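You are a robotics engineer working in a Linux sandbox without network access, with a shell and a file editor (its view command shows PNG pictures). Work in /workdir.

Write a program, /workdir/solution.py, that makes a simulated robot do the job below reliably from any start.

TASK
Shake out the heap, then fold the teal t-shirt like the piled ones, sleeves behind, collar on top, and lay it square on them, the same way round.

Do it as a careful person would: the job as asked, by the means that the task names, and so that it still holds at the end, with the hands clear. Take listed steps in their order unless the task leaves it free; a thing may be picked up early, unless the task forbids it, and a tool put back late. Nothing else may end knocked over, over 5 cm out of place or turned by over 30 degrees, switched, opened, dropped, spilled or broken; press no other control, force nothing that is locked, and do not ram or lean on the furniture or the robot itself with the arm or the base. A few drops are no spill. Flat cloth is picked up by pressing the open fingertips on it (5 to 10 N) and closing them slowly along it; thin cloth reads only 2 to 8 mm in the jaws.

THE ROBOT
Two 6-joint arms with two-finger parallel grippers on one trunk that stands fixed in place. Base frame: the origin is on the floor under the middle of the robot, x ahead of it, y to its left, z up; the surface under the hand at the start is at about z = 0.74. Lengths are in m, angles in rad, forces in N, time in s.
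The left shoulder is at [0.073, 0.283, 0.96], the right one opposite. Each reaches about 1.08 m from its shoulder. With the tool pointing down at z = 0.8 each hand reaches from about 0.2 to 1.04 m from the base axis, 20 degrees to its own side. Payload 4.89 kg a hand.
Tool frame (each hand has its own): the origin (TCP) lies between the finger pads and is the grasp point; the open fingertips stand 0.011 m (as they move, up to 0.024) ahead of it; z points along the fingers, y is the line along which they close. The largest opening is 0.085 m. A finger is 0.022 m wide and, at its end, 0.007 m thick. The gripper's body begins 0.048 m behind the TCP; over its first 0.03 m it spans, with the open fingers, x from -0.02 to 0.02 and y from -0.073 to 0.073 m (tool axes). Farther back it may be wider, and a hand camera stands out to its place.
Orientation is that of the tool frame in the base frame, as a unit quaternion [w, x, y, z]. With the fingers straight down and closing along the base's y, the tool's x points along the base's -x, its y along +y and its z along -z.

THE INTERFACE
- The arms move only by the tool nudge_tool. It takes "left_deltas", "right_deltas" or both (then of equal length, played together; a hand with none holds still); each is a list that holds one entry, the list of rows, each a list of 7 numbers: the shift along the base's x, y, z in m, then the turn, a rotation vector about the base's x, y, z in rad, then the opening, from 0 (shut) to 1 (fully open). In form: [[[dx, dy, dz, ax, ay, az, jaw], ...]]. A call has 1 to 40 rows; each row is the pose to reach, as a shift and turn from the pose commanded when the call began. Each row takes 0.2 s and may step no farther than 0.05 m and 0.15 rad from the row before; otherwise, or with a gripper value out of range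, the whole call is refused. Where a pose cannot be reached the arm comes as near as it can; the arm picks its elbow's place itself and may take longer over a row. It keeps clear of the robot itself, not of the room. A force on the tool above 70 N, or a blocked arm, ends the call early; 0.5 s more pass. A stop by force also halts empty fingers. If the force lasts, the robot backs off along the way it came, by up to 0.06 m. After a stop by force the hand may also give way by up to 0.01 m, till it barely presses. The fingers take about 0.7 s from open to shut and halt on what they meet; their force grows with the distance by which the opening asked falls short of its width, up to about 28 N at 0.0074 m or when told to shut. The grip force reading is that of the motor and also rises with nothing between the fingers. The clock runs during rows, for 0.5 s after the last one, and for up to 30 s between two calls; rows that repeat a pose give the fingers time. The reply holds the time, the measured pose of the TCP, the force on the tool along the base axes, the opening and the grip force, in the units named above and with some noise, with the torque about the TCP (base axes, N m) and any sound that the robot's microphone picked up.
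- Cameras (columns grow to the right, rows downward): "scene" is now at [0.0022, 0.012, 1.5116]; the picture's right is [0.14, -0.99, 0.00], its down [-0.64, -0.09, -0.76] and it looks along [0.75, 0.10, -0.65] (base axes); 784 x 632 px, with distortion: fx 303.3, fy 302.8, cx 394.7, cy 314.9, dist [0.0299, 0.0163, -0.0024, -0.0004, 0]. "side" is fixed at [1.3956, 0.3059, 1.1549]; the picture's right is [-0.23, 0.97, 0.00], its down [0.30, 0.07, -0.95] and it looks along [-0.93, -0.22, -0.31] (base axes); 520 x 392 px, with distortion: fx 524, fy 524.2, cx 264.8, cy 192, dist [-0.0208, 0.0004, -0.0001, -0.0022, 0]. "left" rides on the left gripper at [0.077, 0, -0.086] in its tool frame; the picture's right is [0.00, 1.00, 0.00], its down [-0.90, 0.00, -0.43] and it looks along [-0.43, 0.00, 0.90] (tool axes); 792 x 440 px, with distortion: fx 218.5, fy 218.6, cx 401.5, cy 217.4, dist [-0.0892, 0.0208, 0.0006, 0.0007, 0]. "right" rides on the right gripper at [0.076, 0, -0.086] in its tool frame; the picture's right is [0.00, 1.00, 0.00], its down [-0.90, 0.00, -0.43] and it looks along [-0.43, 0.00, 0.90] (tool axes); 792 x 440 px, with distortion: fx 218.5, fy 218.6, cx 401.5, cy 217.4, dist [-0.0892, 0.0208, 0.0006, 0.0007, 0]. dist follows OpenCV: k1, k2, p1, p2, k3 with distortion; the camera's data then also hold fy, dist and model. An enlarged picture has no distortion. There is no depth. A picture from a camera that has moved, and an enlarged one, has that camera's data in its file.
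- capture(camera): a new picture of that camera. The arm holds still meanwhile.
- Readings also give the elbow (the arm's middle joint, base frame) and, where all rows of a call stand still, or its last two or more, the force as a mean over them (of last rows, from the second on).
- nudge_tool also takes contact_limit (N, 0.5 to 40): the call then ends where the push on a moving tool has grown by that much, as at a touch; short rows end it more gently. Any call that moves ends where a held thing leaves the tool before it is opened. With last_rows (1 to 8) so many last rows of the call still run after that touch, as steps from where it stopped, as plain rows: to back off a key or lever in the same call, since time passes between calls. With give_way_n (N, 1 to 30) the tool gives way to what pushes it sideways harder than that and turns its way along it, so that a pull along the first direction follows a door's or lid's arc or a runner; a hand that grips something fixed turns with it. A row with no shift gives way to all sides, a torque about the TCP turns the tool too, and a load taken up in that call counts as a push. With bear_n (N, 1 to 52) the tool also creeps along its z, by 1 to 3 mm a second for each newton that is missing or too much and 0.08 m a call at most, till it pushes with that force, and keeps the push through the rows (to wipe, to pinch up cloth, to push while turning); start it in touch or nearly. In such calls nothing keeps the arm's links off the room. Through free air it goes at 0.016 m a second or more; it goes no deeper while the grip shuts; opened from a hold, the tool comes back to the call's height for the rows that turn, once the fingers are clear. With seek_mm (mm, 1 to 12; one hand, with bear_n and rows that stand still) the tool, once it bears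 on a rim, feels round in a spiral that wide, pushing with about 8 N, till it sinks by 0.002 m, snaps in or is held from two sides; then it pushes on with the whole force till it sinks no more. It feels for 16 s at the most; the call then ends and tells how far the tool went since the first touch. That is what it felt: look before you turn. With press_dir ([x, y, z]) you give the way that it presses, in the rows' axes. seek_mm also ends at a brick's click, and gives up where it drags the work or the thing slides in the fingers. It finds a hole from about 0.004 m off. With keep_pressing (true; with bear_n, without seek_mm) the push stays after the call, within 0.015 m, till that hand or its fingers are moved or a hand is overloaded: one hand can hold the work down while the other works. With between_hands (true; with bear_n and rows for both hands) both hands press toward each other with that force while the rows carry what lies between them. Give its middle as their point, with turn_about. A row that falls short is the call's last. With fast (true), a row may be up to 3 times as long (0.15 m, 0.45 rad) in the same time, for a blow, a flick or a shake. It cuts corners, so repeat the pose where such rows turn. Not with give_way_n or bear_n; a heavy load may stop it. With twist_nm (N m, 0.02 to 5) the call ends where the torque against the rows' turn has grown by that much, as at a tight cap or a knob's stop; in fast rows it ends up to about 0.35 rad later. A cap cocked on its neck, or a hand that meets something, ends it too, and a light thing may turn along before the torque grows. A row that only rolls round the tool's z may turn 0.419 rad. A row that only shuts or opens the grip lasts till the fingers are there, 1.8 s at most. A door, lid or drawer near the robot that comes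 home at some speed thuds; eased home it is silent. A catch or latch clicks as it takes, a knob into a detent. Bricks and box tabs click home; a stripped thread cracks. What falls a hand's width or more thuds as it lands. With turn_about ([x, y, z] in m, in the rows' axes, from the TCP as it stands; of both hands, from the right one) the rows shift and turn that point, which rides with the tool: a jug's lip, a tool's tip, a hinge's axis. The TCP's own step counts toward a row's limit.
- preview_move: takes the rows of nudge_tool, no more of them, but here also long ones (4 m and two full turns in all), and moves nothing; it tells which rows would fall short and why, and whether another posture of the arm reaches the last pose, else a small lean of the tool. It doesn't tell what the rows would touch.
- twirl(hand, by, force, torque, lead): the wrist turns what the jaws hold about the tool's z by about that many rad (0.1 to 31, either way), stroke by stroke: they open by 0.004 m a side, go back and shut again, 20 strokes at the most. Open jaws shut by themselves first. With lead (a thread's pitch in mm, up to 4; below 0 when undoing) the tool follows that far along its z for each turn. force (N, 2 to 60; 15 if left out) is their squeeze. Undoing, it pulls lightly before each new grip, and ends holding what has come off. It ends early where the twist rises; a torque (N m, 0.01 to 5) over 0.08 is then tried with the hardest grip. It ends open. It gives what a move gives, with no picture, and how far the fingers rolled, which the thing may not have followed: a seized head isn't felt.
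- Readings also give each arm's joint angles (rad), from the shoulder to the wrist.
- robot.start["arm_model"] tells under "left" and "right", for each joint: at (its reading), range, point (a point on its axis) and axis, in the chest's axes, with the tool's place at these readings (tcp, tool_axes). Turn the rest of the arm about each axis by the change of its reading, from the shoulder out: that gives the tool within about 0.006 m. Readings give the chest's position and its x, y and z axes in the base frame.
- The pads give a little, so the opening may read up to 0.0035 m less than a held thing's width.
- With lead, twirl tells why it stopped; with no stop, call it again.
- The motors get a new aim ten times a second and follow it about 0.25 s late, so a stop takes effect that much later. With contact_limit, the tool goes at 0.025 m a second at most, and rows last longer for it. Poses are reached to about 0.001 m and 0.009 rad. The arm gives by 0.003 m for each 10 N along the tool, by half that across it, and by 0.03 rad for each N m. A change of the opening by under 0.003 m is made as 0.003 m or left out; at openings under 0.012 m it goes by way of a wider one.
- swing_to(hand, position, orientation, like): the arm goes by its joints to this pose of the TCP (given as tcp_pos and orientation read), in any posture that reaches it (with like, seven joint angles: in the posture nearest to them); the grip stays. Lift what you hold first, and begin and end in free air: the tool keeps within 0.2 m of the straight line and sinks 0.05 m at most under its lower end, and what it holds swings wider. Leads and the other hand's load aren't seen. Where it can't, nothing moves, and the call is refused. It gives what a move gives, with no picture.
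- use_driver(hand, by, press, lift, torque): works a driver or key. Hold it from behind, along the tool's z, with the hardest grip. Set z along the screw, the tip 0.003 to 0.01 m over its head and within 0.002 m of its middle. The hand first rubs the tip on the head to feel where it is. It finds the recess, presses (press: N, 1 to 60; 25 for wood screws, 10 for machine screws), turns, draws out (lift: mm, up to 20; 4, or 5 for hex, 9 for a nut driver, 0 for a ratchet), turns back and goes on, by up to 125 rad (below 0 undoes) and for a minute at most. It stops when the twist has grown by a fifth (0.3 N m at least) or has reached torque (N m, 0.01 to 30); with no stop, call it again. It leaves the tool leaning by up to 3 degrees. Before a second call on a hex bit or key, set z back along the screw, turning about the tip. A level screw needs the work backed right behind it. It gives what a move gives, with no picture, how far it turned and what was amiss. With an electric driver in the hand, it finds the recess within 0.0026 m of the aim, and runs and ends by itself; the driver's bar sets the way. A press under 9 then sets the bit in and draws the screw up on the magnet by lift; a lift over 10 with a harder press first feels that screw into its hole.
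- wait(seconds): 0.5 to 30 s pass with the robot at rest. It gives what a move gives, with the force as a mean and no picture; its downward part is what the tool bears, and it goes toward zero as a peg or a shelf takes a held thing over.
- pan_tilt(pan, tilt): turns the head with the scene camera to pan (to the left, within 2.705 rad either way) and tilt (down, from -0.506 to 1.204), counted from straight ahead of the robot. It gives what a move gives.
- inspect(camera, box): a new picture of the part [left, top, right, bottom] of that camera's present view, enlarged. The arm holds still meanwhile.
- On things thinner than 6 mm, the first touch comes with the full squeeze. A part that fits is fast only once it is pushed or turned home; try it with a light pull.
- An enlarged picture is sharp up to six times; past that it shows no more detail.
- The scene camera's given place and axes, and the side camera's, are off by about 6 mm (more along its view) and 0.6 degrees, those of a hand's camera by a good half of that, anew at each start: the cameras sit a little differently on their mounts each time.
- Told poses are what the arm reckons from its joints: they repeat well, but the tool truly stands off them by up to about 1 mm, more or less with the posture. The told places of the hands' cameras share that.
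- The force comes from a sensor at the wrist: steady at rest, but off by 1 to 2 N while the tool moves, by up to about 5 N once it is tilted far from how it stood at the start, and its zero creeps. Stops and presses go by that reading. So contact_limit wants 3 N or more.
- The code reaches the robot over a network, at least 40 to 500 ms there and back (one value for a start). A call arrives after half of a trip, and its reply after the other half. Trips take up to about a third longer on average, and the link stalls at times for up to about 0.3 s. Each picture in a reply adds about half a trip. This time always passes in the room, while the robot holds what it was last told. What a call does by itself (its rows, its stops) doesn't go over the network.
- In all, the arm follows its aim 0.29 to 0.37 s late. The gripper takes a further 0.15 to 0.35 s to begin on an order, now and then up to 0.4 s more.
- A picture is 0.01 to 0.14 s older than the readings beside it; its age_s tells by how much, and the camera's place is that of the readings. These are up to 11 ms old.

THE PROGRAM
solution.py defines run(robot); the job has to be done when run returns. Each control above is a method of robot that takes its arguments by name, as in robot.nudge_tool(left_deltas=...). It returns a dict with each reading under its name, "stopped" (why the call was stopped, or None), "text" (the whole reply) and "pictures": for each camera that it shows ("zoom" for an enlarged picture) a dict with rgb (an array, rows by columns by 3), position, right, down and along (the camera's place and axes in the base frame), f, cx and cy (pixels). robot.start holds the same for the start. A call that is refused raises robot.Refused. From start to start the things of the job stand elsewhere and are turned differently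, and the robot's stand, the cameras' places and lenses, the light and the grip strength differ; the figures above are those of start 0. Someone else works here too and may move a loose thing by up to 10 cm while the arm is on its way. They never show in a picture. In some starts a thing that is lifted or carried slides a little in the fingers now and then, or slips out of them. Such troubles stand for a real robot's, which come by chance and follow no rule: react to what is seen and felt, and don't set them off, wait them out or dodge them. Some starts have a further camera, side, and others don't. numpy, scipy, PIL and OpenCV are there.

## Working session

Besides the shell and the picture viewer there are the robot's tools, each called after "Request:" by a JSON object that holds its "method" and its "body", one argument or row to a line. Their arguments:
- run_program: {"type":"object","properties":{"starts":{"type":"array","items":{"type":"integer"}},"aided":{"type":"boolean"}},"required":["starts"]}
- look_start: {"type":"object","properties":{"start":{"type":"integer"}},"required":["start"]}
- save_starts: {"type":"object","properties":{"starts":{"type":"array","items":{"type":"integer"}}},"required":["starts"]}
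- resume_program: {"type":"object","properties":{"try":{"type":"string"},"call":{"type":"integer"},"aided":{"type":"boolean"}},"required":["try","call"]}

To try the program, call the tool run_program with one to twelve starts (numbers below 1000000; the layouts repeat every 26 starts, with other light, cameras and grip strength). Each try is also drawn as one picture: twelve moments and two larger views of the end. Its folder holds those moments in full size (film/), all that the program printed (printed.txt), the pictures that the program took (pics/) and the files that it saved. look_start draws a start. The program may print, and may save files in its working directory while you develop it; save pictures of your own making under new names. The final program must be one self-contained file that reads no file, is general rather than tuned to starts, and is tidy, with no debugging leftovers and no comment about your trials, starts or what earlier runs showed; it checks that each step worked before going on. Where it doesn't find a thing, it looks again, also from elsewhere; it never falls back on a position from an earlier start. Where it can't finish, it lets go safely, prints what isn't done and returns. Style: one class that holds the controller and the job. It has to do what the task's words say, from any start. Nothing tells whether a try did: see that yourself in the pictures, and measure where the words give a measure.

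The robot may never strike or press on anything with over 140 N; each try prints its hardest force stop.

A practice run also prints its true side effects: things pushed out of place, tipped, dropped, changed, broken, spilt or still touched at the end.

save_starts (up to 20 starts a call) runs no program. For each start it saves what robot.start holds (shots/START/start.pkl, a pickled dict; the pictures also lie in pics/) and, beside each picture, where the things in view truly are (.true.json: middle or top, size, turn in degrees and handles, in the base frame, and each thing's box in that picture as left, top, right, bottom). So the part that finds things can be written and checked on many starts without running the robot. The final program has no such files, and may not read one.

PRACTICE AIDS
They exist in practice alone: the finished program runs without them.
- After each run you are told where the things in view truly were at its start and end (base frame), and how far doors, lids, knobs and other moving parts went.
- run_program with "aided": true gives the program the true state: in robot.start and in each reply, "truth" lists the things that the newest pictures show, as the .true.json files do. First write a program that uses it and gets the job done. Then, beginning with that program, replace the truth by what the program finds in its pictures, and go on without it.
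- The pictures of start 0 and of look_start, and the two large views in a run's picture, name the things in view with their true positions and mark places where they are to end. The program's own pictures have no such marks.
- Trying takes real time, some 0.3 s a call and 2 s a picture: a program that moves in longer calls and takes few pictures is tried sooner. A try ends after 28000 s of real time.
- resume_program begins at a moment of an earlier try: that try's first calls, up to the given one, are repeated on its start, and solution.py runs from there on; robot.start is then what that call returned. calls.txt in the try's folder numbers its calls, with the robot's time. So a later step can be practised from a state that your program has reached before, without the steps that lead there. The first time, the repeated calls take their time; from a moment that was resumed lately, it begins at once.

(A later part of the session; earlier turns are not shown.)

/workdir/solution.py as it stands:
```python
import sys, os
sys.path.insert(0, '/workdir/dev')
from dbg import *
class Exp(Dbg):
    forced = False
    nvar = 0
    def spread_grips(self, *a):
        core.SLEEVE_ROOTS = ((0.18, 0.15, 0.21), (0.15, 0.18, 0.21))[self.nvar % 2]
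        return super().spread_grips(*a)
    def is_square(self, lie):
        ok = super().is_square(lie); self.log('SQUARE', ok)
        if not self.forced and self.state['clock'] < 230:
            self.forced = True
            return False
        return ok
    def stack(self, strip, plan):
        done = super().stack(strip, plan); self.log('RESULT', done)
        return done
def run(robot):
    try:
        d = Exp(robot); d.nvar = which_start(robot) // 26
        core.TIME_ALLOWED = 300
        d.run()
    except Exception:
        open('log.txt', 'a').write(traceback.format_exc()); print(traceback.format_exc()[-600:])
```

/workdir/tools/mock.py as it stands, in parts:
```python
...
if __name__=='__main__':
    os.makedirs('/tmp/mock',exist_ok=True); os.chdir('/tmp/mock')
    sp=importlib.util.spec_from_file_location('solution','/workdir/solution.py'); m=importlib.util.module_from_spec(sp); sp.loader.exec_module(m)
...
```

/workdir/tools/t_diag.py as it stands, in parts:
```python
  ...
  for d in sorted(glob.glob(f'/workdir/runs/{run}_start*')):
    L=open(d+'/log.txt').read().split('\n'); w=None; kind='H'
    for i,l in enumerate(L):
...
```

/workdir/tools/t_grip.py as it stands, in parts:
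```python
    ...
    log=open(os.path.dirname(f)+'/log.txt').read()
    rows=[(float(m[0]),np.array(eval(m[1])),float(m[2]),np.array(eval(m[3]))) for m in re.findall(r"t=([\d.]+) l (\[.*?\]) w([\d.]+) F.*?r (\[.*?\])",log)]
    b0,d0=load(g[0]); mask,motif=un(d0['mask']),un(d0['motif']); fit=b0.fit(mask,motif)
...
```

```bash
cd /workdir/tools; grep -n "chdir" mock.py; sed -i "s#os.makedirs('/tmp/mock',exist_ok=True); os.chdir('/tmp/mock')#os.makedirs('/tmp/mock/000_start0',exist_ok=True); os.chdir('/tmp/mock/000_start0'); os.system('rm -f *')#" mock.py; (time timeout 400 python3 mock.py 0) 2>&1 | tail -5; grep -v "^  \[" /tmp/mock/000_start0/log.txt | cut -c1-200 | head -40
cat > story.py <<'EOF'
import sys,glob,re,os
# story.py RUN : one line per try
for d in sorted(glob.glob(f'/workdir/runs/{sys.argv[1]}_start*'),key=lambda d:int(d.split('start')[1].split('_')[0])):
    out=[]; t=0
    if not os.path.exists(d+'/log.txt'): continue
    for l in open(d+'/log.txt'):
        m=re.search(r' t=([\d.]+)',l)
        if m: t=float(m[1])
        if l.startswith('DIAG'): out.append(f'[{t:.0f}]D{l.split()[1][1:]}')
        elif l.startswith('line'): out.append('-')
        elif l.startswith('fit'): out.append('(%s/%s%s)'%(re.search(r"'open': ([\d.]+)",l)[1][1:4],re.search(r"'body': ([\d.]+)",l)[1][1:4],'' if "'front': 1" in l else 'b'))
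        elif l.startswith('CARRY'): out.append(l.split()[1][1:].upper()+'~'*('swing True' in l))
        elif l.startswith('strip'): out.append('<%s o%d>'%([round(1000*x) for x in eval(re.search(r"'widths': (\[.*?\])",l)[1])],1000*float(re.search(r"'offset': ([-\d.]+)",l)[1])))
        elif l.startswith('STACK'): out.append(f'[{t:.0f}]')
        elif l.startswith('UNFOLD'): out.append({'0.4':'H','0.55':'C','0.45':'E','0.42':'P'}[l.split()[2]])
        elif l.startswith('MISSED'): out.append('miss')
        elif l.startswith('SQUARE'): out.append('sq'+l.split()[1][0])
        elif l.startswith('RESULT'): out.append('=='+l.split()[1])
        elif 'trouble' in l: out.append('!!'+re.sub(r".*Error\('|stopped in |; the commanded.*|'\)\)|the held thing ",'',l.strip())+'!!')
        elif l.startswith('Traceback'): out.append('CRASH')
    n=int(d.split('start')[1].split('_')[0]); print(n,f'L{n%26}',' '.join(out),f't{t:.0f}\n')
EOF
```

```text
37:    os.makedirs('/tmp/mock',exist_ok=True); os.chdir('/tmp/mock')
Not done: the t-shirt does not lie folded on the pile (the time is up).

real	0m13.709s
user	0m12.447s
sys	0m0.873s
pile {'middle': [0.695, -0.178], 'width': 0.213, 'length': 0.247, 'turn': 0.086, 'mark': [0.635, -0.18], 'filled': 0.988, 'z': 0.718, 'top': 0.728}
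   truth pile open 0.18 [[0.767, 0.169, 0.742], [0.849, 0.164, 0.741], [0.829, 0.04, 0.741], [0.807, 0.227, 0.743]] [0.915, 0.062, 0.742] top 0.869 corners [[0.759, 0.238, 0.743], [0.817, 0.028, 0.749
   truth pile [([0.67, -0.169, 0.771], -85.0), ([0.683, -0.161, 0.75], -88.0)]
   truth heap open 0.18 [[0.767, 0.169, 0.742], [0.849, 0.164, 0.741], [0.829, 0.04, 0.741], [0.807, 0.227, 0.743]] [0.915, 0.062, 0.742] top 0.869 corners [[0.759, 0.238, 0.743], [0.817, 0.028, 0.749
UNFOLD left 0.4
   truth line open 0.18 [[0.767, 0.169, 0.742], [0.849, 0.164, 0.741], [0.829, 0.04, 0.741], [0.807, 0.227, 0.743]] [0.915, 0.062, 0.742] top 0.869 corners [[0.759, 0.238, 0.743], [0.817, 0.028, 0.749
   truth line open 0.18 [[0.767, 0.169, 0.742], [0.849, 0.164, 0.741], [0.829, 0.04, 0.741], [0.807, 0.227, 0.743]] [0.915, 0.062, 0.742] top 0.869 corners [[0.759, 0.238, 0.743], [0.817, 0.028, 0.749
   truth line open 0.18 [[0.767, 0.169, 0.742], [0.849, 0.164, 0.741], [0.829, 0.04, 0.741], [0.807, 0.227, 0.743]] [0.915, 0.062, 0.742] top 0.869 corners [[0.759, 0.238, 0.743], [0.817, 0.028, 0.749
   truth line open 0.18 [[0.767, 0.169, 0.742], [0.849, 0.164, 0.741], [0.829, 0.04, 0.741], [0.807, 0.227, 0.743]] [0.915, 0.062, 0.742] top 0.869 corners [[0.759, 0.238, 0.743], [0.817, 0.028, 0.749
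fit {'origin': [0.758, 0.222], 'axes': [[0.974, 0.225], [-0.225, 0.974]], 'explained': 0.5, 'outside': 0.0, 'open': 0.225, 'body': 0.201, 'front': 0.0, 'print_aside': nan, 'clean': {'s1': 0.35}}
   truth fit open 0.18 [[0.767, 0.169, 0.742], [0.849, 0.164, 0.741], [0.829, 0.04, 0.741], [0.807, 0.227, 0.743]] [0.915, 0.062, 0.742] top 0.869 corners [[0.759, 0.238, 0.743], [0.817, 0.028, 0.749]
UNFOLD left 0.55
   truth line open 0.18 [[0.767, 0.169, 0.742], [0.849, 0.164, 0.741], [0.829, 0.04, 0.741], [0.807, 0.227, 0.743]] [0.915, 0.062, 0.742] top 0.869 corners [[0.759, 0.238, 0.743], [0.817, 0.028, 0.749
   truth line open 0.18 [[0.767, 0.169, 0.742], [0.849, 0.164, 0.741], [0.829, 0.04, 0.741], [0.807, 0.227, 0.743]] [0.915, 0.062, 0.742] top 0.869 corners [[0.759, 0.238, 0.743], [0.817, 0.028, 0.749
   truth line open 0.18 [[0.767, 0.169, 0.742], [0.849, 0.164, 0.741], [0.829, 0.04, 0.741], [0.807, 0.227, 0.743]] [0.915, 0.062, 0.742] top 0.869 corners [[0.759, 0.238, 0.743], [0.817, 0.028, 0.749
   truth line open 0.18 [[0.767, 0.169, 0.742], [0.849, 0.164, 0.741], [0.829, 0.04, 0.741], [0.807, 0.227, 0.743]] [0.915, 0.062, 0.742] top 0.869 corners [[0.759, 0.238, 0.743], [0.817, 0.028, 0.749
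fit {'origin': [0.758, 0.222], 'axes': [[0.974, 0.225], [-0.225, 0.974]], 'explained': 0.5, 'outside': 0.0, 'open': 0.225, 'body': 0.201, 'front': 0.0, 'print_aside': nan, 'clean': {'s1': 0.35}}
   truth fit open 0.18 [[0.767, 0.169, 0.742], [0.849, 0.164, 0.741], [0.829, 0.04, 0.741], [0.807, 0.227, 0.743]] [0.915, 0.062, 0.742] top 0.869 corners [[0.759, 0.238, 0.743], [0.817, 0.028, 0.749]
UNFOLD right 0.55
   truth line open 0.18 [[0.767, 0.169, 0.742], [0.849, 0.164, 0.741], [0.829, 0.04, 0.741], [0.807, 0.227, 0.743]] [0.915, 0.062, 0.742] top 0.869 corners [[0.759, 0.238, 0.743], [0.817, 0.028, 0.749
   truth line open 0.18 [[0.767, 0.169, 0.742], [0.849, 0.164, 0.741], [0.829, 0.04, 0.741], [0.807, 0.227, 0.743]] [0.915, 0.062, 0.742] top 0.869 corners [[0.759, 0.238, 0.743], [0.817, 0.028, 0.749
   truth line open 0.18 [[0.767, 0.169, 0.742], [0.849, 0.164, 0.741], [0.829, 0.04, 0.741], [0.807, 0.227, 0.743]] [0.915, 0.062, 0.742] top 0.869 corners [[0.759, 0.238, 0.743], [0.817, 0.028, 0.749
   truth line open 0.18 [[0.767, 0.169, 0.742], [0.849, 0.164, 0.741], [0.829, 0.04, 0.741], [0.807, 0.227, 0.743]] [0.915, 0.062, 0.742] top 0.869 corners [[0.759, 0.238, 0.743], [0.817, 0.028, 0.749
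fit {'origin': [0.758, 0.222], 'axes': [[0.974, 0.225], [-0.225, 0.974]], 'explained': 0.5, 'outside': 0.0, 'open': 0.225, 'body': 0.201, 'front': 0.0, 'print_aside': nan, 'clean': {'s1': 0.35}}
   truth fit open 0.18 [[0.767, 0.169, 0.742], [0.849, 0.164, 0.741], [0.829, 0.04, 0.741], [0.807, 0.227, 0.743]] [0.915, 0.062, 0.742] top 0.869 corners [[0.759, 0.238, 0.743], [0.817, 0.028, 0.749]
UNFOLD right 0.55
   truth line open 0.18 [[0.767, 0.169, 0.742], [0.849, 0.164, 0.741], [0.829, 0.04, 0.741], [0.807, 0.227, 0.743]] [0.915, 0.062, 0.742] top 0.869 corners [[0.759, 0.238, 0.743], [0.817, 0.028, 0.749
   truth line open 0.18 [[0.767, 0.169, 0.742], [0.849, 0.164, 0.741], [0.829, 0.04, 0.741], [0.807, 0.227, 0.743]] [0.915, 0.062, 0.742] top 0.869 corners [[0.759, 0.238, 0.743], [0.817, 0.028, 0.749
   truth line open 0.18 [[0.767, 0.169, 0.742], [0.849, 0.164, 0.741], [0.829, 0.04, 0.741], [0.807, 0.227, 0.743]] [0.915, 0.062, 0.742] top 0.869 corners [[0.759, 0.238, 0.743], [0.817, 0.028, 0.749
   truth line open 0.18 [[0.767, 0.169, 0.742], [0.849, 0.164, 0.741], [0.829, 0.04, 0.741], [0.807, 0.227, 0.743]] [0.915, 0.062, 0.742] top 0.869 corners [[0.759, 0.238, 0.743], [0.817, 0.028, 0.749
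fit {'origin': [0.758, 0.222], 'axes': [[0.974, 0.225], [-0.225, 0.974]], 'explained': 0.5, 'outside': 0.0, 'open': 0.225, 'body': 0.201, 'front': 0.0, 'print_aside': nan, 'clean': {'s1': 0.35}}
   truth fit open 0.18 [[0.767, 0.169, 0.742], [0.849, 0.164, 0.741], [0.829, 0.04, 0.741], [0.807, 0.227, 0.743]] [0.915, 0.062, 0.742] top 0.869 corners [[0.759, 0.238, 0.743], [0.817, 0.028, 0.749]
UNFOLD left 0.55
   truth line open 0.18 [[0.767, 0.169, 0.742], [0.849, 0.164, 0.741], [0.829, 0.04, 0.741], [0.807, 0.227, 0.743]] [0.915, 0.062, 0.742] top 0.869 corners [[0.759, 0.238, 0.743], [0.817, 0.028, 0.749
   truth line open 0.18 [[0.767, 0.169, 0.742], [0.849, 0.164, 0.741], [0.829, 0.04, 0.741], [0.807, 0.227, 0.743]] [0.915, 0.062, 0.742] top 0.869 corners [[0.759, 0.238, 0.743], [0.817, 0.028, 0.749
   truth line open 0.18 [[0.767, 0.169, 0.742], [0.849, 0.164, 0.741], [0.829, 0.04, 0.741], [0.807, 0.227, 0.743]] [0.915, 0.062, 0.742] top 0.869 corners [[0.759, 0.238, 0.743], [0.817, 0.028, 0.749
   truth line open 0.18 [[0.767, 0.169, 0.742], [0.849, 0.164, 0.741], [0.829, 0.04, 0.741], [0.807, 0.227, 0.743]] [0.915, 0.062, 0.742] top 0.869 corners [[0.759, 0.238, 0.743], [0.817, 0.028, 0.749
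```

Request:
{"method": "run_program", "body": {
  "starts": [806,833,861,889,916,945,973,1002,1031,1060,1115,1143],
  "aided": true
}}

```text
start 806: the program ran to its end; ended at 316 s after 130 calls; force stops 0; side effects: none; picture: runs/014_start806/film.png
truly, at the start (base frame, m): teal t-shirt middle [0.842, 0.139, 0.775], its own corners (two of the hem, then the upper outer ends) [[0.767, 0.169, 0.742], [0.849, 0.164, 0.741], [0.829, 0.04, 0.741], [0.807, 0.227, 0.743]], the middle of its top edge [0.915, 0.062, 0.742], 18% lying open; folded teal t-shirt middle [0.67, -0.169, 0.771], turned -85.0 degrees; folded teal t-shirt middle [0.683, -0.161, 0.75], turned -88.0 degrees
truly, at the end (base frame, m): teal t-shirt middle [0.756, 0.25, 0.744], its own corners (two of the hem, then the upper outer ends) [[0.537, 0.028, 0.746], [0.865, -0.022, 0.75], [1.027, 0.332, 0.741], [0.697, 0.389, 0.748]], the middle of its top edge [0.777, 0.467, 0.742], 91% lying open; folded teal t-shirt middle [0.67, -0.169, 0.771], turned -85.0 degrees; folded teal t-shirt middle [0.683, -0.161, 0.75], turned -88.0 degrees
Not done: the t-shirt does not lie folded on the pile (the time is up).

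start 833: the program ran to its end; ended at 220 s after 112 calls; force stops 0; side effects: none; picture: runs/014_start833/film.png
truly, at the start (base frame, m): teal t-shirt middle [0.8, 0.008, 0.775], its own corners (two of the hem, then the upper outer ends) [[0.736, 0.056, 0.742], [0.813, 0.03, 0.741], [0.762, -0.084, 0.741], [0.789, 0.102, 0.743]], the middle of its top edge [0.851, -0.085, 0.742], 18% lying open; folded teal t-shirt middle [0.499, -0.09, 0.771], turned -135.0 degrees; folded teal t-shirt middle [0.507, -0.095, 0.75], turned -138.0 degrees
truly, at the end (base frame, m): teal t-shirt middle [0.494, -0.078, 0.794], its own corners (two of the hem, then the upper outer ends) [[0.604, -0.094, 0.791], [0.513, -0.191, 0.794], [0.54, -0.109, 0.788], [0.534, -0.143, 0.795]], the middle of its top edge [0.577, -0.174, 0.782], 30% lying open; folded teal t-shirt middle [0.495, -0.087, 0.771], turned -135.0 degrees; folded teal t-shirt middle [0.504, -0.09, 0.75], turned -138.0 degrees
The t-shirt is shaken out, folded and lies on the pile.

start 861: the program ran to its end; ended at 278 s after 125 calls; force stops 0; side effects: none; picture: runs/014_start861/film.png
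truly, at the start (base frame, m): teal t-shirt middle [0.72, 0.07, 0.775], its own corners (two of the hem, then the upper outer ends) [[0.643, 0.05, 0.742], [0.712, 0.093, 0.741], [0.768, -0.019, 0.741], [0.641, 0.121, 0.743]], the middle of its top edge [0.825, 0.05, 0.742], 18% lying open; folded teal t-shirt middle [0.503, -0.217, 0.771], turned -86.0 degrees; folded teal t-shirt middle [0.514, -0.209, 0.75], turned -89.0 degrees
truly, at the end (base frame, m): teal t-shirt middle [0.498, -0.213, 0.794], its own corners (two of the hem, then the upper outer ends) [[0.588, -0.157, 0.787], [0.592, -0.274, 0.789], [0.552, -0.196, 0.795], [0.568, -0.239, 0.803]], the middle of its top edge [0.62, -0.217, 0.782], 29% lying open; folded teal t-shirt middle [0.502, -0.217, 0.771], turned -86.0 degrees; folded teal t-shirt middle [0.514, -0.209, 0.75], turned -89.0 degrees
The t-shirt is shaken out, folded and lies on the pile.

start 889: the program ran to its end; ended at 272 s after 119 calls; force stops 0; side effects: none; picture: runs/014_start889/film.png
truly, at the start (base frame, m): teal t-shirt middle [0.584, 0.431, 0.775], its own corners (two of the hem, then the upper outer ends) [[0.504, 0.435, 0.742], [0.582, 0.457, 0.741], [0.604, 0.334, 0.741], [0.522, 0.503, 0.743]], the middle of its top edge [0.678, 0.382, 0.742], 18% lying open; folded teal t-shirt middle [0.411, 0.134, 0.771], turned -94.0 degrees; folded teal t-shirt middle [0.42, 0.133, 0.75], turned -96.0 degrees
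truly, at the end (base frame, m): teal t-shirt middle [0.407, 0.13, 0.793], its own corners (two of the hem, then the upper outer ends) [[0.503, 0.181, 0.791], [0.492, 0.034, 0.787], [0.491, 0.135, 0.789], [0.465, 0.105, 0.789]], the middle of its top edge [0.532, 0.129, 0.779], 30% lying open; folded teal t-shirt middle [0.41, 0.134, 0.771], turned -94.0 degrees; folded teal t-shirt middle [0.42, 0.133, 0.75], turned -96.0 degrees
The t-shirt is shaken out, folded and lies on the pile.

start 916: the program ran to its end; ended at 324 s after 149 calls; force stops 0; side effects: none; picture: runs/014_start916/film.png
truly, at the start (base frame, m): teal t-shirt middle [0.858, 0.183, 0.775], its own corners (two of the hem, then the upper outer ends) [[0.806, 0.244, 0.742], [0.876, 0.201, 0.741], [0.8, 0.102, 0.741], [0.869, 0.277, 0.743]], the middle of its top edge [0.886, 0.08, 0.742], 18% lying open; folded teal t-shirt middle [0.53, 0.075, 0.771], turned -132.0 degrees; folded teal t-shirt middle [0.541, 0.073, 0.75], turned -135.0 degrees
truly, at the end (base frame, m): teal t-shirt middle [0.868, -0.042, 0.744], its own corners (two of the hem, then the upper outer ends) [[1.023, 0.217, 0.742], [0.704, 0.195, 0.75], [0.626, -0.184, 0.741], [0.935, -0.153, 0.741]], the middle of its top edge [0.9, -0.257, 0.742], 90% lying open
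Not done: the t-shirt does not lie folded on the pile (the time is up).

start 945: the program ran to its end; ended at 383 s after 149 calls; force stops 0; side effects: none; picture: runs/014_start945/film.png
truly, at the start (base frame, m): teal t-shirt middle [0.876, -0.23, 0.775], its own corners (two of the hem, then the upper outer ends) [[0.802, -0.201, 0.742], [0.883, -0.206, 0.741], [0.862, -0.329, 0.741], [0.842, -0.142, 0.743]], the middle of its top edge [0.948, -0.308, 0.742], 18% lying open; folded teal t-shirt middle [0.693, -0.492, 0.771], turned -102.0 degrees; folded teal t-shirt middle [0.702, -0.495, 0.75], turned -105.0 degrees
truly, at the end (base frame, m): teal t-shirt middle [0.718, 0.134, 0.757], its own corners (two of the hem, then the upper outer ends) [[0.719, 0.244, 0.742], [0.715, 0.304, 0.751], [0.622, 0.125, 0.741], [0.691, -0.044, 0.744]], the middle of its top edge [0.704, -0.003, 0.774], 38% lying open; folded teal t-shirt middle [0.692, -0.493, 0.771], turned -102.0 degrees; folded teal t-shirt middle [0.702, -0.495, 0.75], turned -105.0 degrees
Not done: the t-shirt does not lie folded on the pile (the time is up).

start 973: the program ran to its end; ended at 315 s after 163 calls; force stops 0; side effects: none; picture: runs/014_start973/film.png
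truly, at the start (base frame, m): teal t-shirt middle [0.862, 0.183, 0.775], its own corners (two of the hem, then the upper outer ends) [[0.809, 0.243, 0.742], [0.879, 0.202, 0.741], [0.806, 0.1, 0.741], [0.87, 0.278, 0.743]], the middle of its top edge [0.893, 0.081, 0.742], 18% lying open; folded teal t-shirt middle [0.56, 0.055, 0.771], turned -131.0 degrees; folded teal t-shirt middle [0.573, 0.052, 0.75], turned -133.0 degrees
truly, at the end (base frame, m): teal t-shirt middle [0.85, -0.034, 0.748], its own corners (two of the hem, then the upper outer ends) [[1.029, 0.168, 0.749], [0.716, 0.22, 0.756], [0.793, -0.106, 0.741], [1.076, -0.188, 0.749]], the middle of its top edge [0.81, -0.167, 0.747], 73% lying open
Not done: the t-shirt does not lie folded on the pile (the time is up).

start 1002: the program ran to its end; ended at 315 s after 154 calls; force stops 0; side effects: none; picture: runs/014_start1002/film.png
truly, at the start (base frame, m): teal t-shirt middle [0.77, 0.038, 0.775], its own corners (two of the hem, then the upper outer ends) [[0.69, 0.027, 0.742], [0.764, 0.062, 0.741], [0.807, -0.055, 0.741], [0.696, 0.097, 0.743]], the middle of its top edge [0.871, 0.006, 0.742], 18% lying open; folded teal t-shirt middle [0.58, -0.268, 0.771], turned -89.0 degrees; folded teal t-shirt middle [0.589, -0.264, 0.75], turned -92.0 degrees
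truly, at the end (base frame, m): teal t-shirt middle [0.572, -0.272, 0.793], its own corners (two of the hem, then the upper outer ends) [[0.673, -0.204, 0.789], [0.665, -0.342, 0.788], [0.643, -0.272, 0.789], [0.623, -0.307, 0.794]], the middle of its top edge [0.699, -0.261, 0.781], 29% lying open; folded teal t-shirt middle [0.577, -0.268, 0.771], turned -89.0 degrees; folded teal t-shirt middle [0.587, -0.264, 0.75], turned -92.0 degrees
The t-shirt is shaken out, folded and lies on the pile.

start 1031: the program ran to its end; ended at 318 s after 166 calls; force stops 0; side effects: none; picture: runs/014_start1031/film.png
truly, at the start (base frame, m): teal t-shirt middle [0.851, 0.168, 0.775], its own corners (two of the hem, then the upper outer ends) [[0.789, 0.22, 0.742], [0.865, 0.189, 0.741], [0.806, 0.078, 0.741], [0.846, 0.263, 0.743]], the middle of its top edge [0.895, 0.071, 0.742], 18% lying open; folded teal t-shirt middle [0.567, 0.131, 0.771], turned -137.0 degrees; folded teal t-shirt middle [0.575, 0.126, 0.75], turned -139.0 degrees
truly, at the end (base frame, m): teal t-shirt middle [0.845, 0.291, 0.748], its own corners (two of the hem, then the upper outer ends) [[0.755, 0.013, 0.746], [1.07, 0.132, 0.745], [0.996, 0.506, 0.745], [0.612, 0.392, 0.748]], the middle of its top edge [0.866, 0.375, 0.742], 75% lying open
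Not done: the t-shirt does not lie folded on the pile (the time is up).

start 1060: the program ran to its end; ended at 211 s after 111 calls; force stops 0; side effects: none; picture: runs/014_start1060/film.png
truly, at the start (base frame, m): teal t-shirt middle [0.74, -0.085, 0.775], its own corners (two of the hem, then the upper outer ends) [[0.664, -0.061, 0.742], [0.746, -0.06, 0.741], [0.734, -0.185, 0.741], [0.699, 0.0, 0.743]], the middle of its top edge [0.819, -0.157, 0.742], 18% lying open; folded teal t-shirt middle [0.564, -0.357, 0.771], turned -82.0 degrees; folded teal t-shirt middle [0.576, -0.346, 0.75], turned -85.0 degrees
truly, at the end (base frame, m): teal t-shirt middle [0.553, -0.358, 0.794], its own corners (two of the hem, then the upper outer ends) [[0.641, -0.267, 0.79], [0.661, -0.396, 0.785], [0.613, -0.316, 0.802], [0.599, -0.368, 0.79]], the middle of its top edge [0.675, -0.325, 0.783], 29% lying open; folded teal t-shirt middle [0.563, -0.357, 0.771], turned -82.0 degrees; folded teal t-shirt middle [0.576, -0.346, 0.75], turned -85.0 degrees
The t-shirt is shaken out, folded and lies on the pile.

start 1115: the program ran to its end; ended at 322 s after 124 calls; force stops 0; side effects: none; picture: runs/014_start1115/film.png
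truly, at the start (base frame, m): teal t-shirt middle [0.72, -0.407, 0.775], its own corners (two of the hem, then the upper outer ends) [[0.753, -0.334, 0.742], [0.744, -0.416, 0.741], [0.621, -0.389, 0.741], [0.81, -0.377, 0.743]], the middle of its top edge [0.638, -0.476, 0.742], 18% lying open; folded teal t-shirt middle [0.425, -0.207, 0.771], turned -177.0 degrees; folded teal t-shirt middle [0.431, -0.217, 0.75], turned -180.0 degrees
truly, at the end (base frame, m): teal t-shirt middle [0.724, -0.338, 0.749], its own corners (two of the hem, then the upper outer ends) [[0.538, -0.485, 0.742], [0.734, -0.604, 0.743], [0.89, -0.243, 0.781], [0.653, -0.191, 0.741]], the middle of its top edge [0.856, -0.192, 0.761], 69% lying open; folded teal t-shirt middle [0.425, -0.207, 0.771], turned -177.0 degrees; folded teal t-shirt middle [0.431, -0.217, 0.75], turned -180.0 degrees
Not done: the t-shirt does not lie folded on the pile (the time is up).

start 1143: the program ran to its end; ended at 320 s after 145 calls; force stops 0; side effects: none; picture: runs/014_start1143/film.png
truly, at the start (base frame, m): teal t-shirt middle [0.778, -0.118, 0.775], its own corners (two of the hem, then the upper outer ends) [[0.699, -0.128, 0.742], [0.773, -0.093, 0.741], [0.814, -0.212, 0.741], [0.705, -0.057, 0.743]], the middle of its top edge [0.879, -0.151, 0.742], 18% lying open; folded teal t-shirt middle [0.551, -0.393, 0.771], turned -88.0 degrees; folded teal t-shirt middle [0.559, -0.388, 0.75], turned -91.0 degrees
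truly, at the end (base frame, m): teal t-shirt middle [0.741, 0.062, 0.744], its own corners (two of the hem, then the upper outer ends) [[0.577, -0.185, 0.742], [0.897, -0.185, 0.744], [0.814, 0.18, 0.745], [0.489, 0.184, 0.746]], the middle of its top edge [0.754, 0.277, 0.742], 91% lying open; folded teal t-shirt middle [0.55, -0.393, 0.771], turned -88.0 degrees; folded teal t-shirt middle [0.559, -0.388, 0.75], turned -91.0 degrees
Not done: the t-shirt does not lie folded on the pile (the time is up).
```

```bash
cd /workdir/tools; python3 story.py 014; cat show.py; cat t_pack.py
```

```text
806 L0 H [51]D.464 (.68/.68) SH15 (.90/.94) SIDE <[180, 200] o-5> UNDOA (.72/.75) C [154]D.496 (.65/.65b) SH15A (.67/.70) C [211]D.463 (.61/.60) SH15 (.90/.96) SIDE <[206, 188] o1> UNDOA (.72/.75) SP t316

833 L1 H [47]D.468 (.69/.68) SH18 (.92/.98) SIDE <[187, 203] o1> [97] STACK sqF OFF ==False <[281, 231] o-11> UNDO (.71/.74) SPA (.94/.99) SIDE <[190, 205] o0> [199] STACK sqT ==True t220

861 L3 H [79]D.482 (.62/.61) SH15 (.93/.99) SIDE <[181, 216] o0> [140] STACK sqT OFF ==False <[248, 246] o7> UNDO (.82/.86) SPA (.91/.97) SIDEA <[190, 209] o4> [250] STACK sqT ==True t276

889 L5 H [66]D.505 (.64/.64) SH18 (.91/.97) SIDEA <[187, 203] o7> [128] STACK sqT OFF ==False <[278, 185] o-17> UNDO (.70/.73) SPA (.90/.96) SIDE <[182, 214] o10> [245] STACK sqT ==True t270

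916 L6 H [45]D.512 (.64/.64) SH15 (.86/.91) HEMA (.86/.93) SIDE <[190, 208] o-8> [127] STACK sqT OFF ==False <[287, 277] o30> UNDO (.79/.83) SPA (.89/.96) SIDE <[189, 225] o19> UNDO (.74/.77) SPA (.89/.95) SIDE <[189, 223] o2> UNDO (.72/.76) SPA t324

945 L9 H [56]D.477 (.72/.76b) HEMA (.91/.92) SIDE <[189, 196] o-4> UNDO (.74/.77) SPA (.92/.98) SIDE <[170, 206] o-2> UNDO (.71/.75) SPA (.90/.95) SIDE <[184, 184] o-6> [253] STACK~ sqF P ==False t383

973 L11 H [46]D.478 (.58/.59b) SH15A (.77/.86b) C [96]D.47 (.58/.58) SH15 (.76/.85) HEMA (.90/.96) SIDE <[195, 190] o-1> [167] STACK sqT OFF miss !!the left hand holds no cloth!! P [263]D.519 (.63/.63b) SH15A (.81/.87) SP~ t315

1002 L14 H [72]D.452 (.74/.78b) HEMA (.78/.84) SH18 (.92/.98) SIDE <[190, 199] o4> [151] STACK sqT OFF miss !!the left hand holds no cloth!! P [239]D.449 (.62/.61) SH18 (.95/.98) SIDE <[181, 203] o1> [295] STACK sqT ==True t314

1031 L17 H [47]D.494 (.67/.67) SH15 (.88/.96) SIDE <[184, 214] o-4> [102] STACK sqT OFF miss !!the left hand holds no cloth!! P [180]D.451 (.60/.62b) C [210]D.5 !!row 3 (left hand): left the tool!! (.47/.50b) C [241]D.471 (.60/.61b) SH15A (.75/.82b) HEMA (.80/.87) SH15 t318

1060 L20 H [44]D.499 (.72/.71) SH18 (.95/.98) SIDE <[190, 203] o0> [100] STACK sqF OFF ==False <[240, 267] o1> UNDOA (.80/.85) SP (.93/.99) SIDE <[193, 204] o0> [191] STACK sqT ==True t211

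1115 L23 H [63]D.507 (.68/.67b) SH18A~ (.56/.56) C [146]D.498 (.62/.63) SP (.93/.98) SIDE <[184, 188] o-3> [208] STACK~ !!('trouble', Refused('the controller broke the call off; the robot may have moved!! CRASH (.03/.01b) C [276]D.467 (.65/.70) HEM t322

1143 L25 H [54]D.457 (.69/.69) SP (.90/.96) SIDE <[193, 214] o-1> [110] STACK sqT OFF miss !!the left hand holds no cloth!! P [213]D.503 (.65/.65) SH15 (.92/.99) SIDE <[212, 211] o12> UNDO (.73/.77) SPA t320

from offline import *
# show.py RUN starts... : top views of all dumped stages
run=sys.argv[1]; rows=[]
for s in sys.argv[2:]:
    ims=[]
    for f in sorted(glob.glob(f'/workdir/runs/{run}_start{s}/d*.pkl')):
        n=f.split('_')[-1][:-4]
        if n in os.environ.get('SKIP','survey pile heap line').split(): continue
        b,d=load(f); un=lambda m:None if m is None else np.unpackbits(m)[:GRID[0]*GRID[1]].reshape(GRID)>0
        ims.append(draw(b,d['z'],un(d['mask']),un(d['motif']),d['pts'],d['lines'],d['truth'],label=f"{s} {os.path.basename(f)[:-4]} t{d['state']['clock']:.0f}",half=0.33 if n not in('end','pile','packet') else 0.165,scale=0.88 if n not in('end','pile','packet') else 1.76))
    if ims: rows.append(ims)
sheet(rows)
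from offline import *
# t_pack.py globs... : packet measures in the true pile's axes
ims=[]
for f in [f for g in sys.argv[1:] for f in sorted(glob.glob(g))]:
    b,d=load(f)
    if not d.get('pile') or not d['truth']: continue
    P=[t for t in d['truth'] if t['name'].startswith('folded')]; S=[t for t in d['truth'] if t['name']=='teal t-shirt']
    if not P or not S: continue
    P=max(P,key=lambda t:t['centre'][2]); S=S[0]; c=np.array(P['centre'][:2]); A=axes_at(np.radians(P['yaw']+90))
    loc=lambda p:(np.array(p)[...,:2]-c)@A.T
    cs=loc(S['corners']); cs=cs[np.argsort(cs[:,0])]; fold=cs[:2][np.argsort(cs[:2,1])]; op=cs[2:][np.argsort(cs[2:,1])]; own=loc(S['own_corners'])
    if np.abs(cs).max()>0.2: continue
    mm=lambda a:np.round(np.array(a)*1000).astype(int).tolist()
    print(f.split('runs/')[1][:-4].replace('start',''),'fold',mm(fold),'open',mm(op),'W',mm([np.ptp(fold[:,1]),np.ptp(op[:,1])]),'L',mm(np.ptp(cs[:,0])),'hem',mm(own[:2]),'slv',mm(own[2:]),'neck',mm(loc(S['neck'])),'top',mm(S['top_z']-0.781))
    ims.append(draw(b,0.795,lines=[c+np.array([[1,1],[1,-1],[-1,-1],[-1,1]])*[.122,.1075]@A],truth=d['truth'],centre=c,half=0.18,scale=2.2,label=f.split('runs/')[1][:-4].replace('start','')))
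    n=ims[-1].shape[0]; im=cv2.warpAffine(ims[-1],cv2.getRotationMatrix2D((n/2,n/2),-(P['yaw']+90),1),(n,n)); cv2.putText(im,f.split('runs/')[1][:-4].replace('start',''),(3,n-5),0,.5,(255,255,0),1); ims[-1]=im
sheet([ims])
```

```bash
cd /workdir/tools; python3 t_pack.py '/workdir/runs/014_*/d*_end.pkl'; grep -h "^end " /workdir/runs/014_*/log.txt | cut -c1-260
```

```text
014_1002/d11_end fold [[-121, -99], [-115, 101]] open [[123, -88], [106, 121]] W [200, 209] L 244 hem [[92, 88], [83, -54]] slv [[67, -1], [77, -23]] neck [127, -7] top 35
014_1002/d18_end fold [[-119, -98], [-116, 97]] open [[113, -114], [115, 97]] W [195, 211] L 233 hem [[97, 62], [87, -76]] slv [[66, -5], [45, -40]] neck [122, 5] top 39
014_1031/d09_end fold [[-109, -83], [-96, 110]] open [[109, -119], [121, 114]] W [193, 233] L 230 hem [[86, 78], [80, -56]] slv [[77, 15], [83, 9]] neck [127, -4] top 37
014_1060/d09_end fold [[-120, -100], [-122, 105]] open [[99, -126], [82, 128]] W [205, 254] L 221 hem [[89, 113], [91, -65]] slv [[60, 1], [48, -30]] neck [120, 3] top 32
014_1060/d15_end fold [[-117, -105], [-124, 89]] open [[103, -108], [100, 102]] W [194, 210] L 227 hem [[90, 78], [92, -52]] slv [[55, 34], [34, -16]] neck [115, 16] top 35
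014_1143/d09_end fold [[-120, -101], [-107, 100]] open [[98, -122], [104, 98]] W [201, 221] L 224 hem [[109, 77], [105, -78]] slv [[48, 27], [74, 32]] neck [121, -5] top 52
014_833/d09_end fold [[-117, -92], [-119, 103]] open [[100, -117], [116, 95]] W [195, 211] L 235 hem [[98, 51], [86, -103]] slv [[67, 26], [78, -5]] neck [121, 12] top 40
014_833/d15_end fold [[-112, -99], [-119, 100]] open [[105, -105], [110, 119]] W [199, 224] L 229 hem [[82, 72], [86, -61]] slv [[47, 16], [67, -12]] neck [120, -4] top 35
014_861/d11_end fold [[-107, -99], [-112, 102]] open [[120, -93], [110, 98]] W [201, 190] L 232 hem [[87, 52], [72, -70]] slv [[56, -4], [57, -43]] neck [110, -27] top 42
014_861/d17_end fold [[-122, -96], [-113, 110]] open [[112, -97], [114, 107]] W [206, 204] L 236 hem [[90, 54], [86, -63]] slv [[51, 17], [64, -27]] neck [118, -8] top 36
014_889/d10_end fold [[-116, -100], [-116, 92]] open [[124, -93], [107, 111]] W [193, 203] L 240 hem [[81, 82], [89, -57]] slv [[71, 18], [56, -33]] neck [123, 5] top 34
014_889/d16_end fold [[-114, -100], [-121, 104]] open [[112, -110], [103, 110]] W [204, 221] L 233 hem [[89, 53], [89, -94]] slv [[81, 7], [57, -25]] neck [122, 4] top 37
014_916/d10_end fold [[-117, -91], [-114, 98]] open [[115, -116], [112, 105]] W [189, 220] L 232 hem [[88, 75], [83, -40]] slv [[72, 11], [78, -9]] neck [122, -18] top 38
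014_945/d15_end fold [[-124, -106], [-117, 84]] open [[103, -96], [91, 110]] W [191, 206] L 227 hem [[53, 61], [29, -66]] slv [[29, 15], [57, -4]] neck [100, -1] top 50
014_973/d13_end fold [[-116, -93], [-104, 95]] open [[118, -117], [133, 88]] W [188, 205] L 249 hem [[91, 45], [96, -70]] slv [[85, -5], [76, -22]] neck [131, -18] top 40
(948, 1896, 3)
end {'shift': [0.0, -0.001], 'jut': [[0.005, 0.013], [0.003, -0.005]], 'sticking_out': 0.006, 'aside': [-0.004, -0.01], 'fold': -0.119, 'neck': [0.128, -0.003]}
end {'shift': [-0.002, -0.001], 'jut': [[0.01, 0.003], [0.003, 0.003]], 'sticking_out': 0.01, 'aside': [0.0, 0.008], 'fold': -0.119, 'neck': [0.125, 0.008]}
end {'shift': [0.016, -0.003], 'jut': [[0.014, 0.016], [-0.003, 0.006]], 'sticking_out': 0.013, 'aside': [-0.01, -0.008], 'fold': -0.116, 'neck': [0.143, -0.004]}
end {'shift': [0.001, -0.005], 'jut': [[0.009, 0.016], [0.002, 0.013]], 'sticking_out': 0.013, 'aside': [-0.005, -0.004], 'fold': -0.12, 'neck': [0.129, -0.003]}
end {'shift': [0.002, 0.0], 'jut': [[0.008, 0.007], [0.002, 0.001]], 'sticking_out': 0.014, 'aside': [-0.003, -0.001], 'fold': -0.119, 'neck': [0.13, 0.003]}
end {'shift': [-0.003, -0.005], 'jut': [[0.01, 0.013], [0.0, 0.008]], 'sticking_out': 0.013, 'aside': [-0.009, -0.006], 'fold': -0.118, 'neck': [0.124, -0.003]}
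end {'shift': [-0.002, 0.001], 'jut': [[0.011, 0.013], [0.0, 0.015]], 'sticking_out': 0.011, 'aside': [0.003, -0.008], 'fold': -0.121, 'neck': [0.125, -0.009]}
end {'shift': [0.001, 0.001], 'jut': [[0.007, 0.009], [0.007, -0.003]], 'sticking_out': 0.013, 'aside': [-0.005, -0.007], 'fold': -0.125, 'neck': [0.128, -0.001]}
end {'shift': [0.005, -0.011], 'jut': [[0.006, -0.0], [-0.003, 0.001]], 'sticking_out': 0.01, 'aside': [-0.01, -0.015], 'fold': -0.119, 'neck': [0.133, -0.015]}
end {'shift': [0.003, -0.003], 'jut': [[0.001, 0.0], [-0.002, -0.0]], 'sticking_out': 0.007, 'aside': [0.0, -0.005], 'fold': -0.121, 'neck': [0.13, -0.004]}
end {'shift': [0.004, -0.005], 'jut': [[0.004, 0.006], [-0.002, -0.001]], 'sticking_out': 0.008, 'aside': [-0.001, 0.007], 'fold': -0.118, 'neck': [0.131, 0.01]}
end {'shift': [0.003, 0.001], 'jut': [[0.006, 0.007], [-0.001, 0.009]], 'sticking_out': 0.009, 'aside': [0.012, 0.01], 'fold': -0.119, 'neck': [0.13, 0.009]}
end {'shift': [0.001, -0.002], 'jut': [[0.007, 0.007], [0.004, 0.0]], 'sticking_out': 0.013, 'aside': [-0.013, -0.021], 'fold': -0.123, 'neck': [0.128, -0.017]}
end {'shift': [0.006, -0.011], 'jut': [[-0.002, 0.006], [0.015, 0.006]], 'sticking_out': 0.013, 'aside': [-0.018, -0.025], 'fold': -0.129, 'neck': [0.133, -0.023]}
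end {'shift': [0.007, -0.006], 'jut': [[0.018, 0.002], [0.0, 0.009]], 'sticking_out': 0.011, 'aside': [-0.004, -0.007], 'fold': -0.116, 'neck': [0.135, -0.009]}
```

View /workdir/view/a.png

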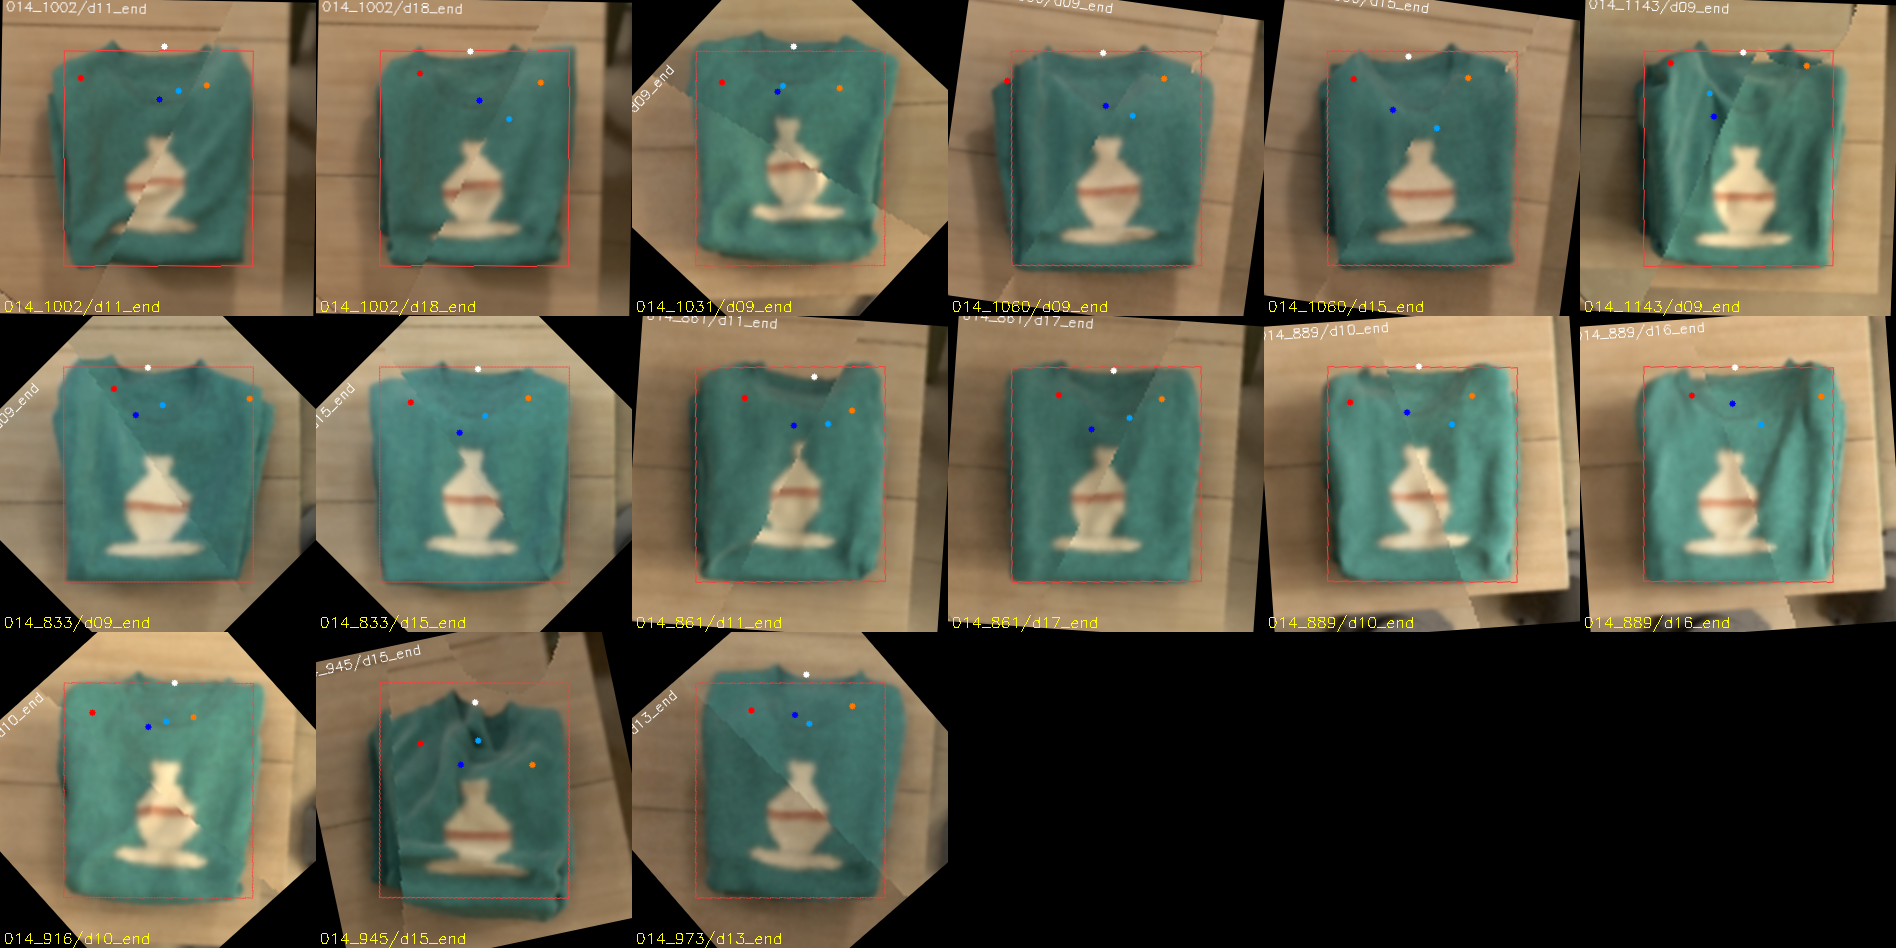

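```bash
cd /workdir/runs; grep -n -A28 "^STACK" 014_start1115/log.txt | cut -c1-330 | head -60; tail -n +85 014_start1115/calls.txt | head -8 | cut -c1-300
```

```text
85:STACK span 0.122 gap 0.031
86-CARRY -stack from 69 to -90 end [ 0.42 -0.1 ] swing True {'left': array([-0.057, -0.2  ]), 'right': array([ 0.057, -0.2  ])}
87-  [87] nudge n=11  cpu 0.3 real 24 t=213.4 l [0.6, -0.345, 0.77] w0.0513 F[0, 0, 0] | r [0.715, -0.388, 0.771] w0.0508 F[0, 1, 0]
88-  [88] nudge n=10 {'bear_n': 7.0} cpu 0.0 real 479 t=222.9 l [0.603, -0.346, 0.769] w0.0035 F[1, 0, 8] | r [0.714, -0.388, 0.771] w0.0089 F[-2, 1, 8]
89-  REFUSED nudge_tool the controller broke the call off; the robot may have moved
90- ('trouble', Refused('the controller broke the call off; the robot may have moved'))
91-Traceback (most recent call last):
92-  File "/workdir/dev/core.py", line 1355, in run
93-    if self.step():
94-       ~~~~~~~~~^^
95-  File "/workdir/dev/core.py", line 1315, in step
96-    return self.stack(strip, plan)
97-           ~~~~~~~~~~^^^^^^^^^^^^^
98-  File "solution.py", line 17, in stack
99-    done = super().stack(strip, plan); self.log('RESULT', done)
100-  File "/workdir/dev/dbg.py", line 90, in stack
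101-    self.last='-stack'; self.log('STACK span',round(norm(plan[0]['left'][:2]-plan[0]['right'][:2]),3),'gap',round(self.gap_on(plan[1],plan[0]),3)); return super().stack(strip,plan)
102-                                                                                                                                                           ~~~~~~~~~~~~~^^^^^^^^^^^^
103-  File "/workdir/dev/core.py", line 1269, in stack
104-    self.carry(*plan)
105-    ~~~~~~~~~~^^^^^^^
106-  File "/workdir/dev/dbg.py", line 78, in carry
107-    return super().carry(poses,legs,spot)
108-           ~~~~~~~~~~~~~^^^^^^^^^^^^^^^^^
109-  File "/workdir/dev/core.py", line 813, in carry
110-    self.put_down(legs, spot)
111-    ~~~~~~~~~~~~~^^^^^^^^^^^^
112-  File "/workdir/dev/core.py", line 805, in put_down
113-    self.move(*legs)
85 208.9 s capture
86 209.5 s capture
87 213.4 s nudge_tool
88 222.9 s nudge_tool
89 236.9 s nudge_tool
90 239.6 s nudge_tool
91 243.8 s swing_to
92 245.8 s swing_to
```

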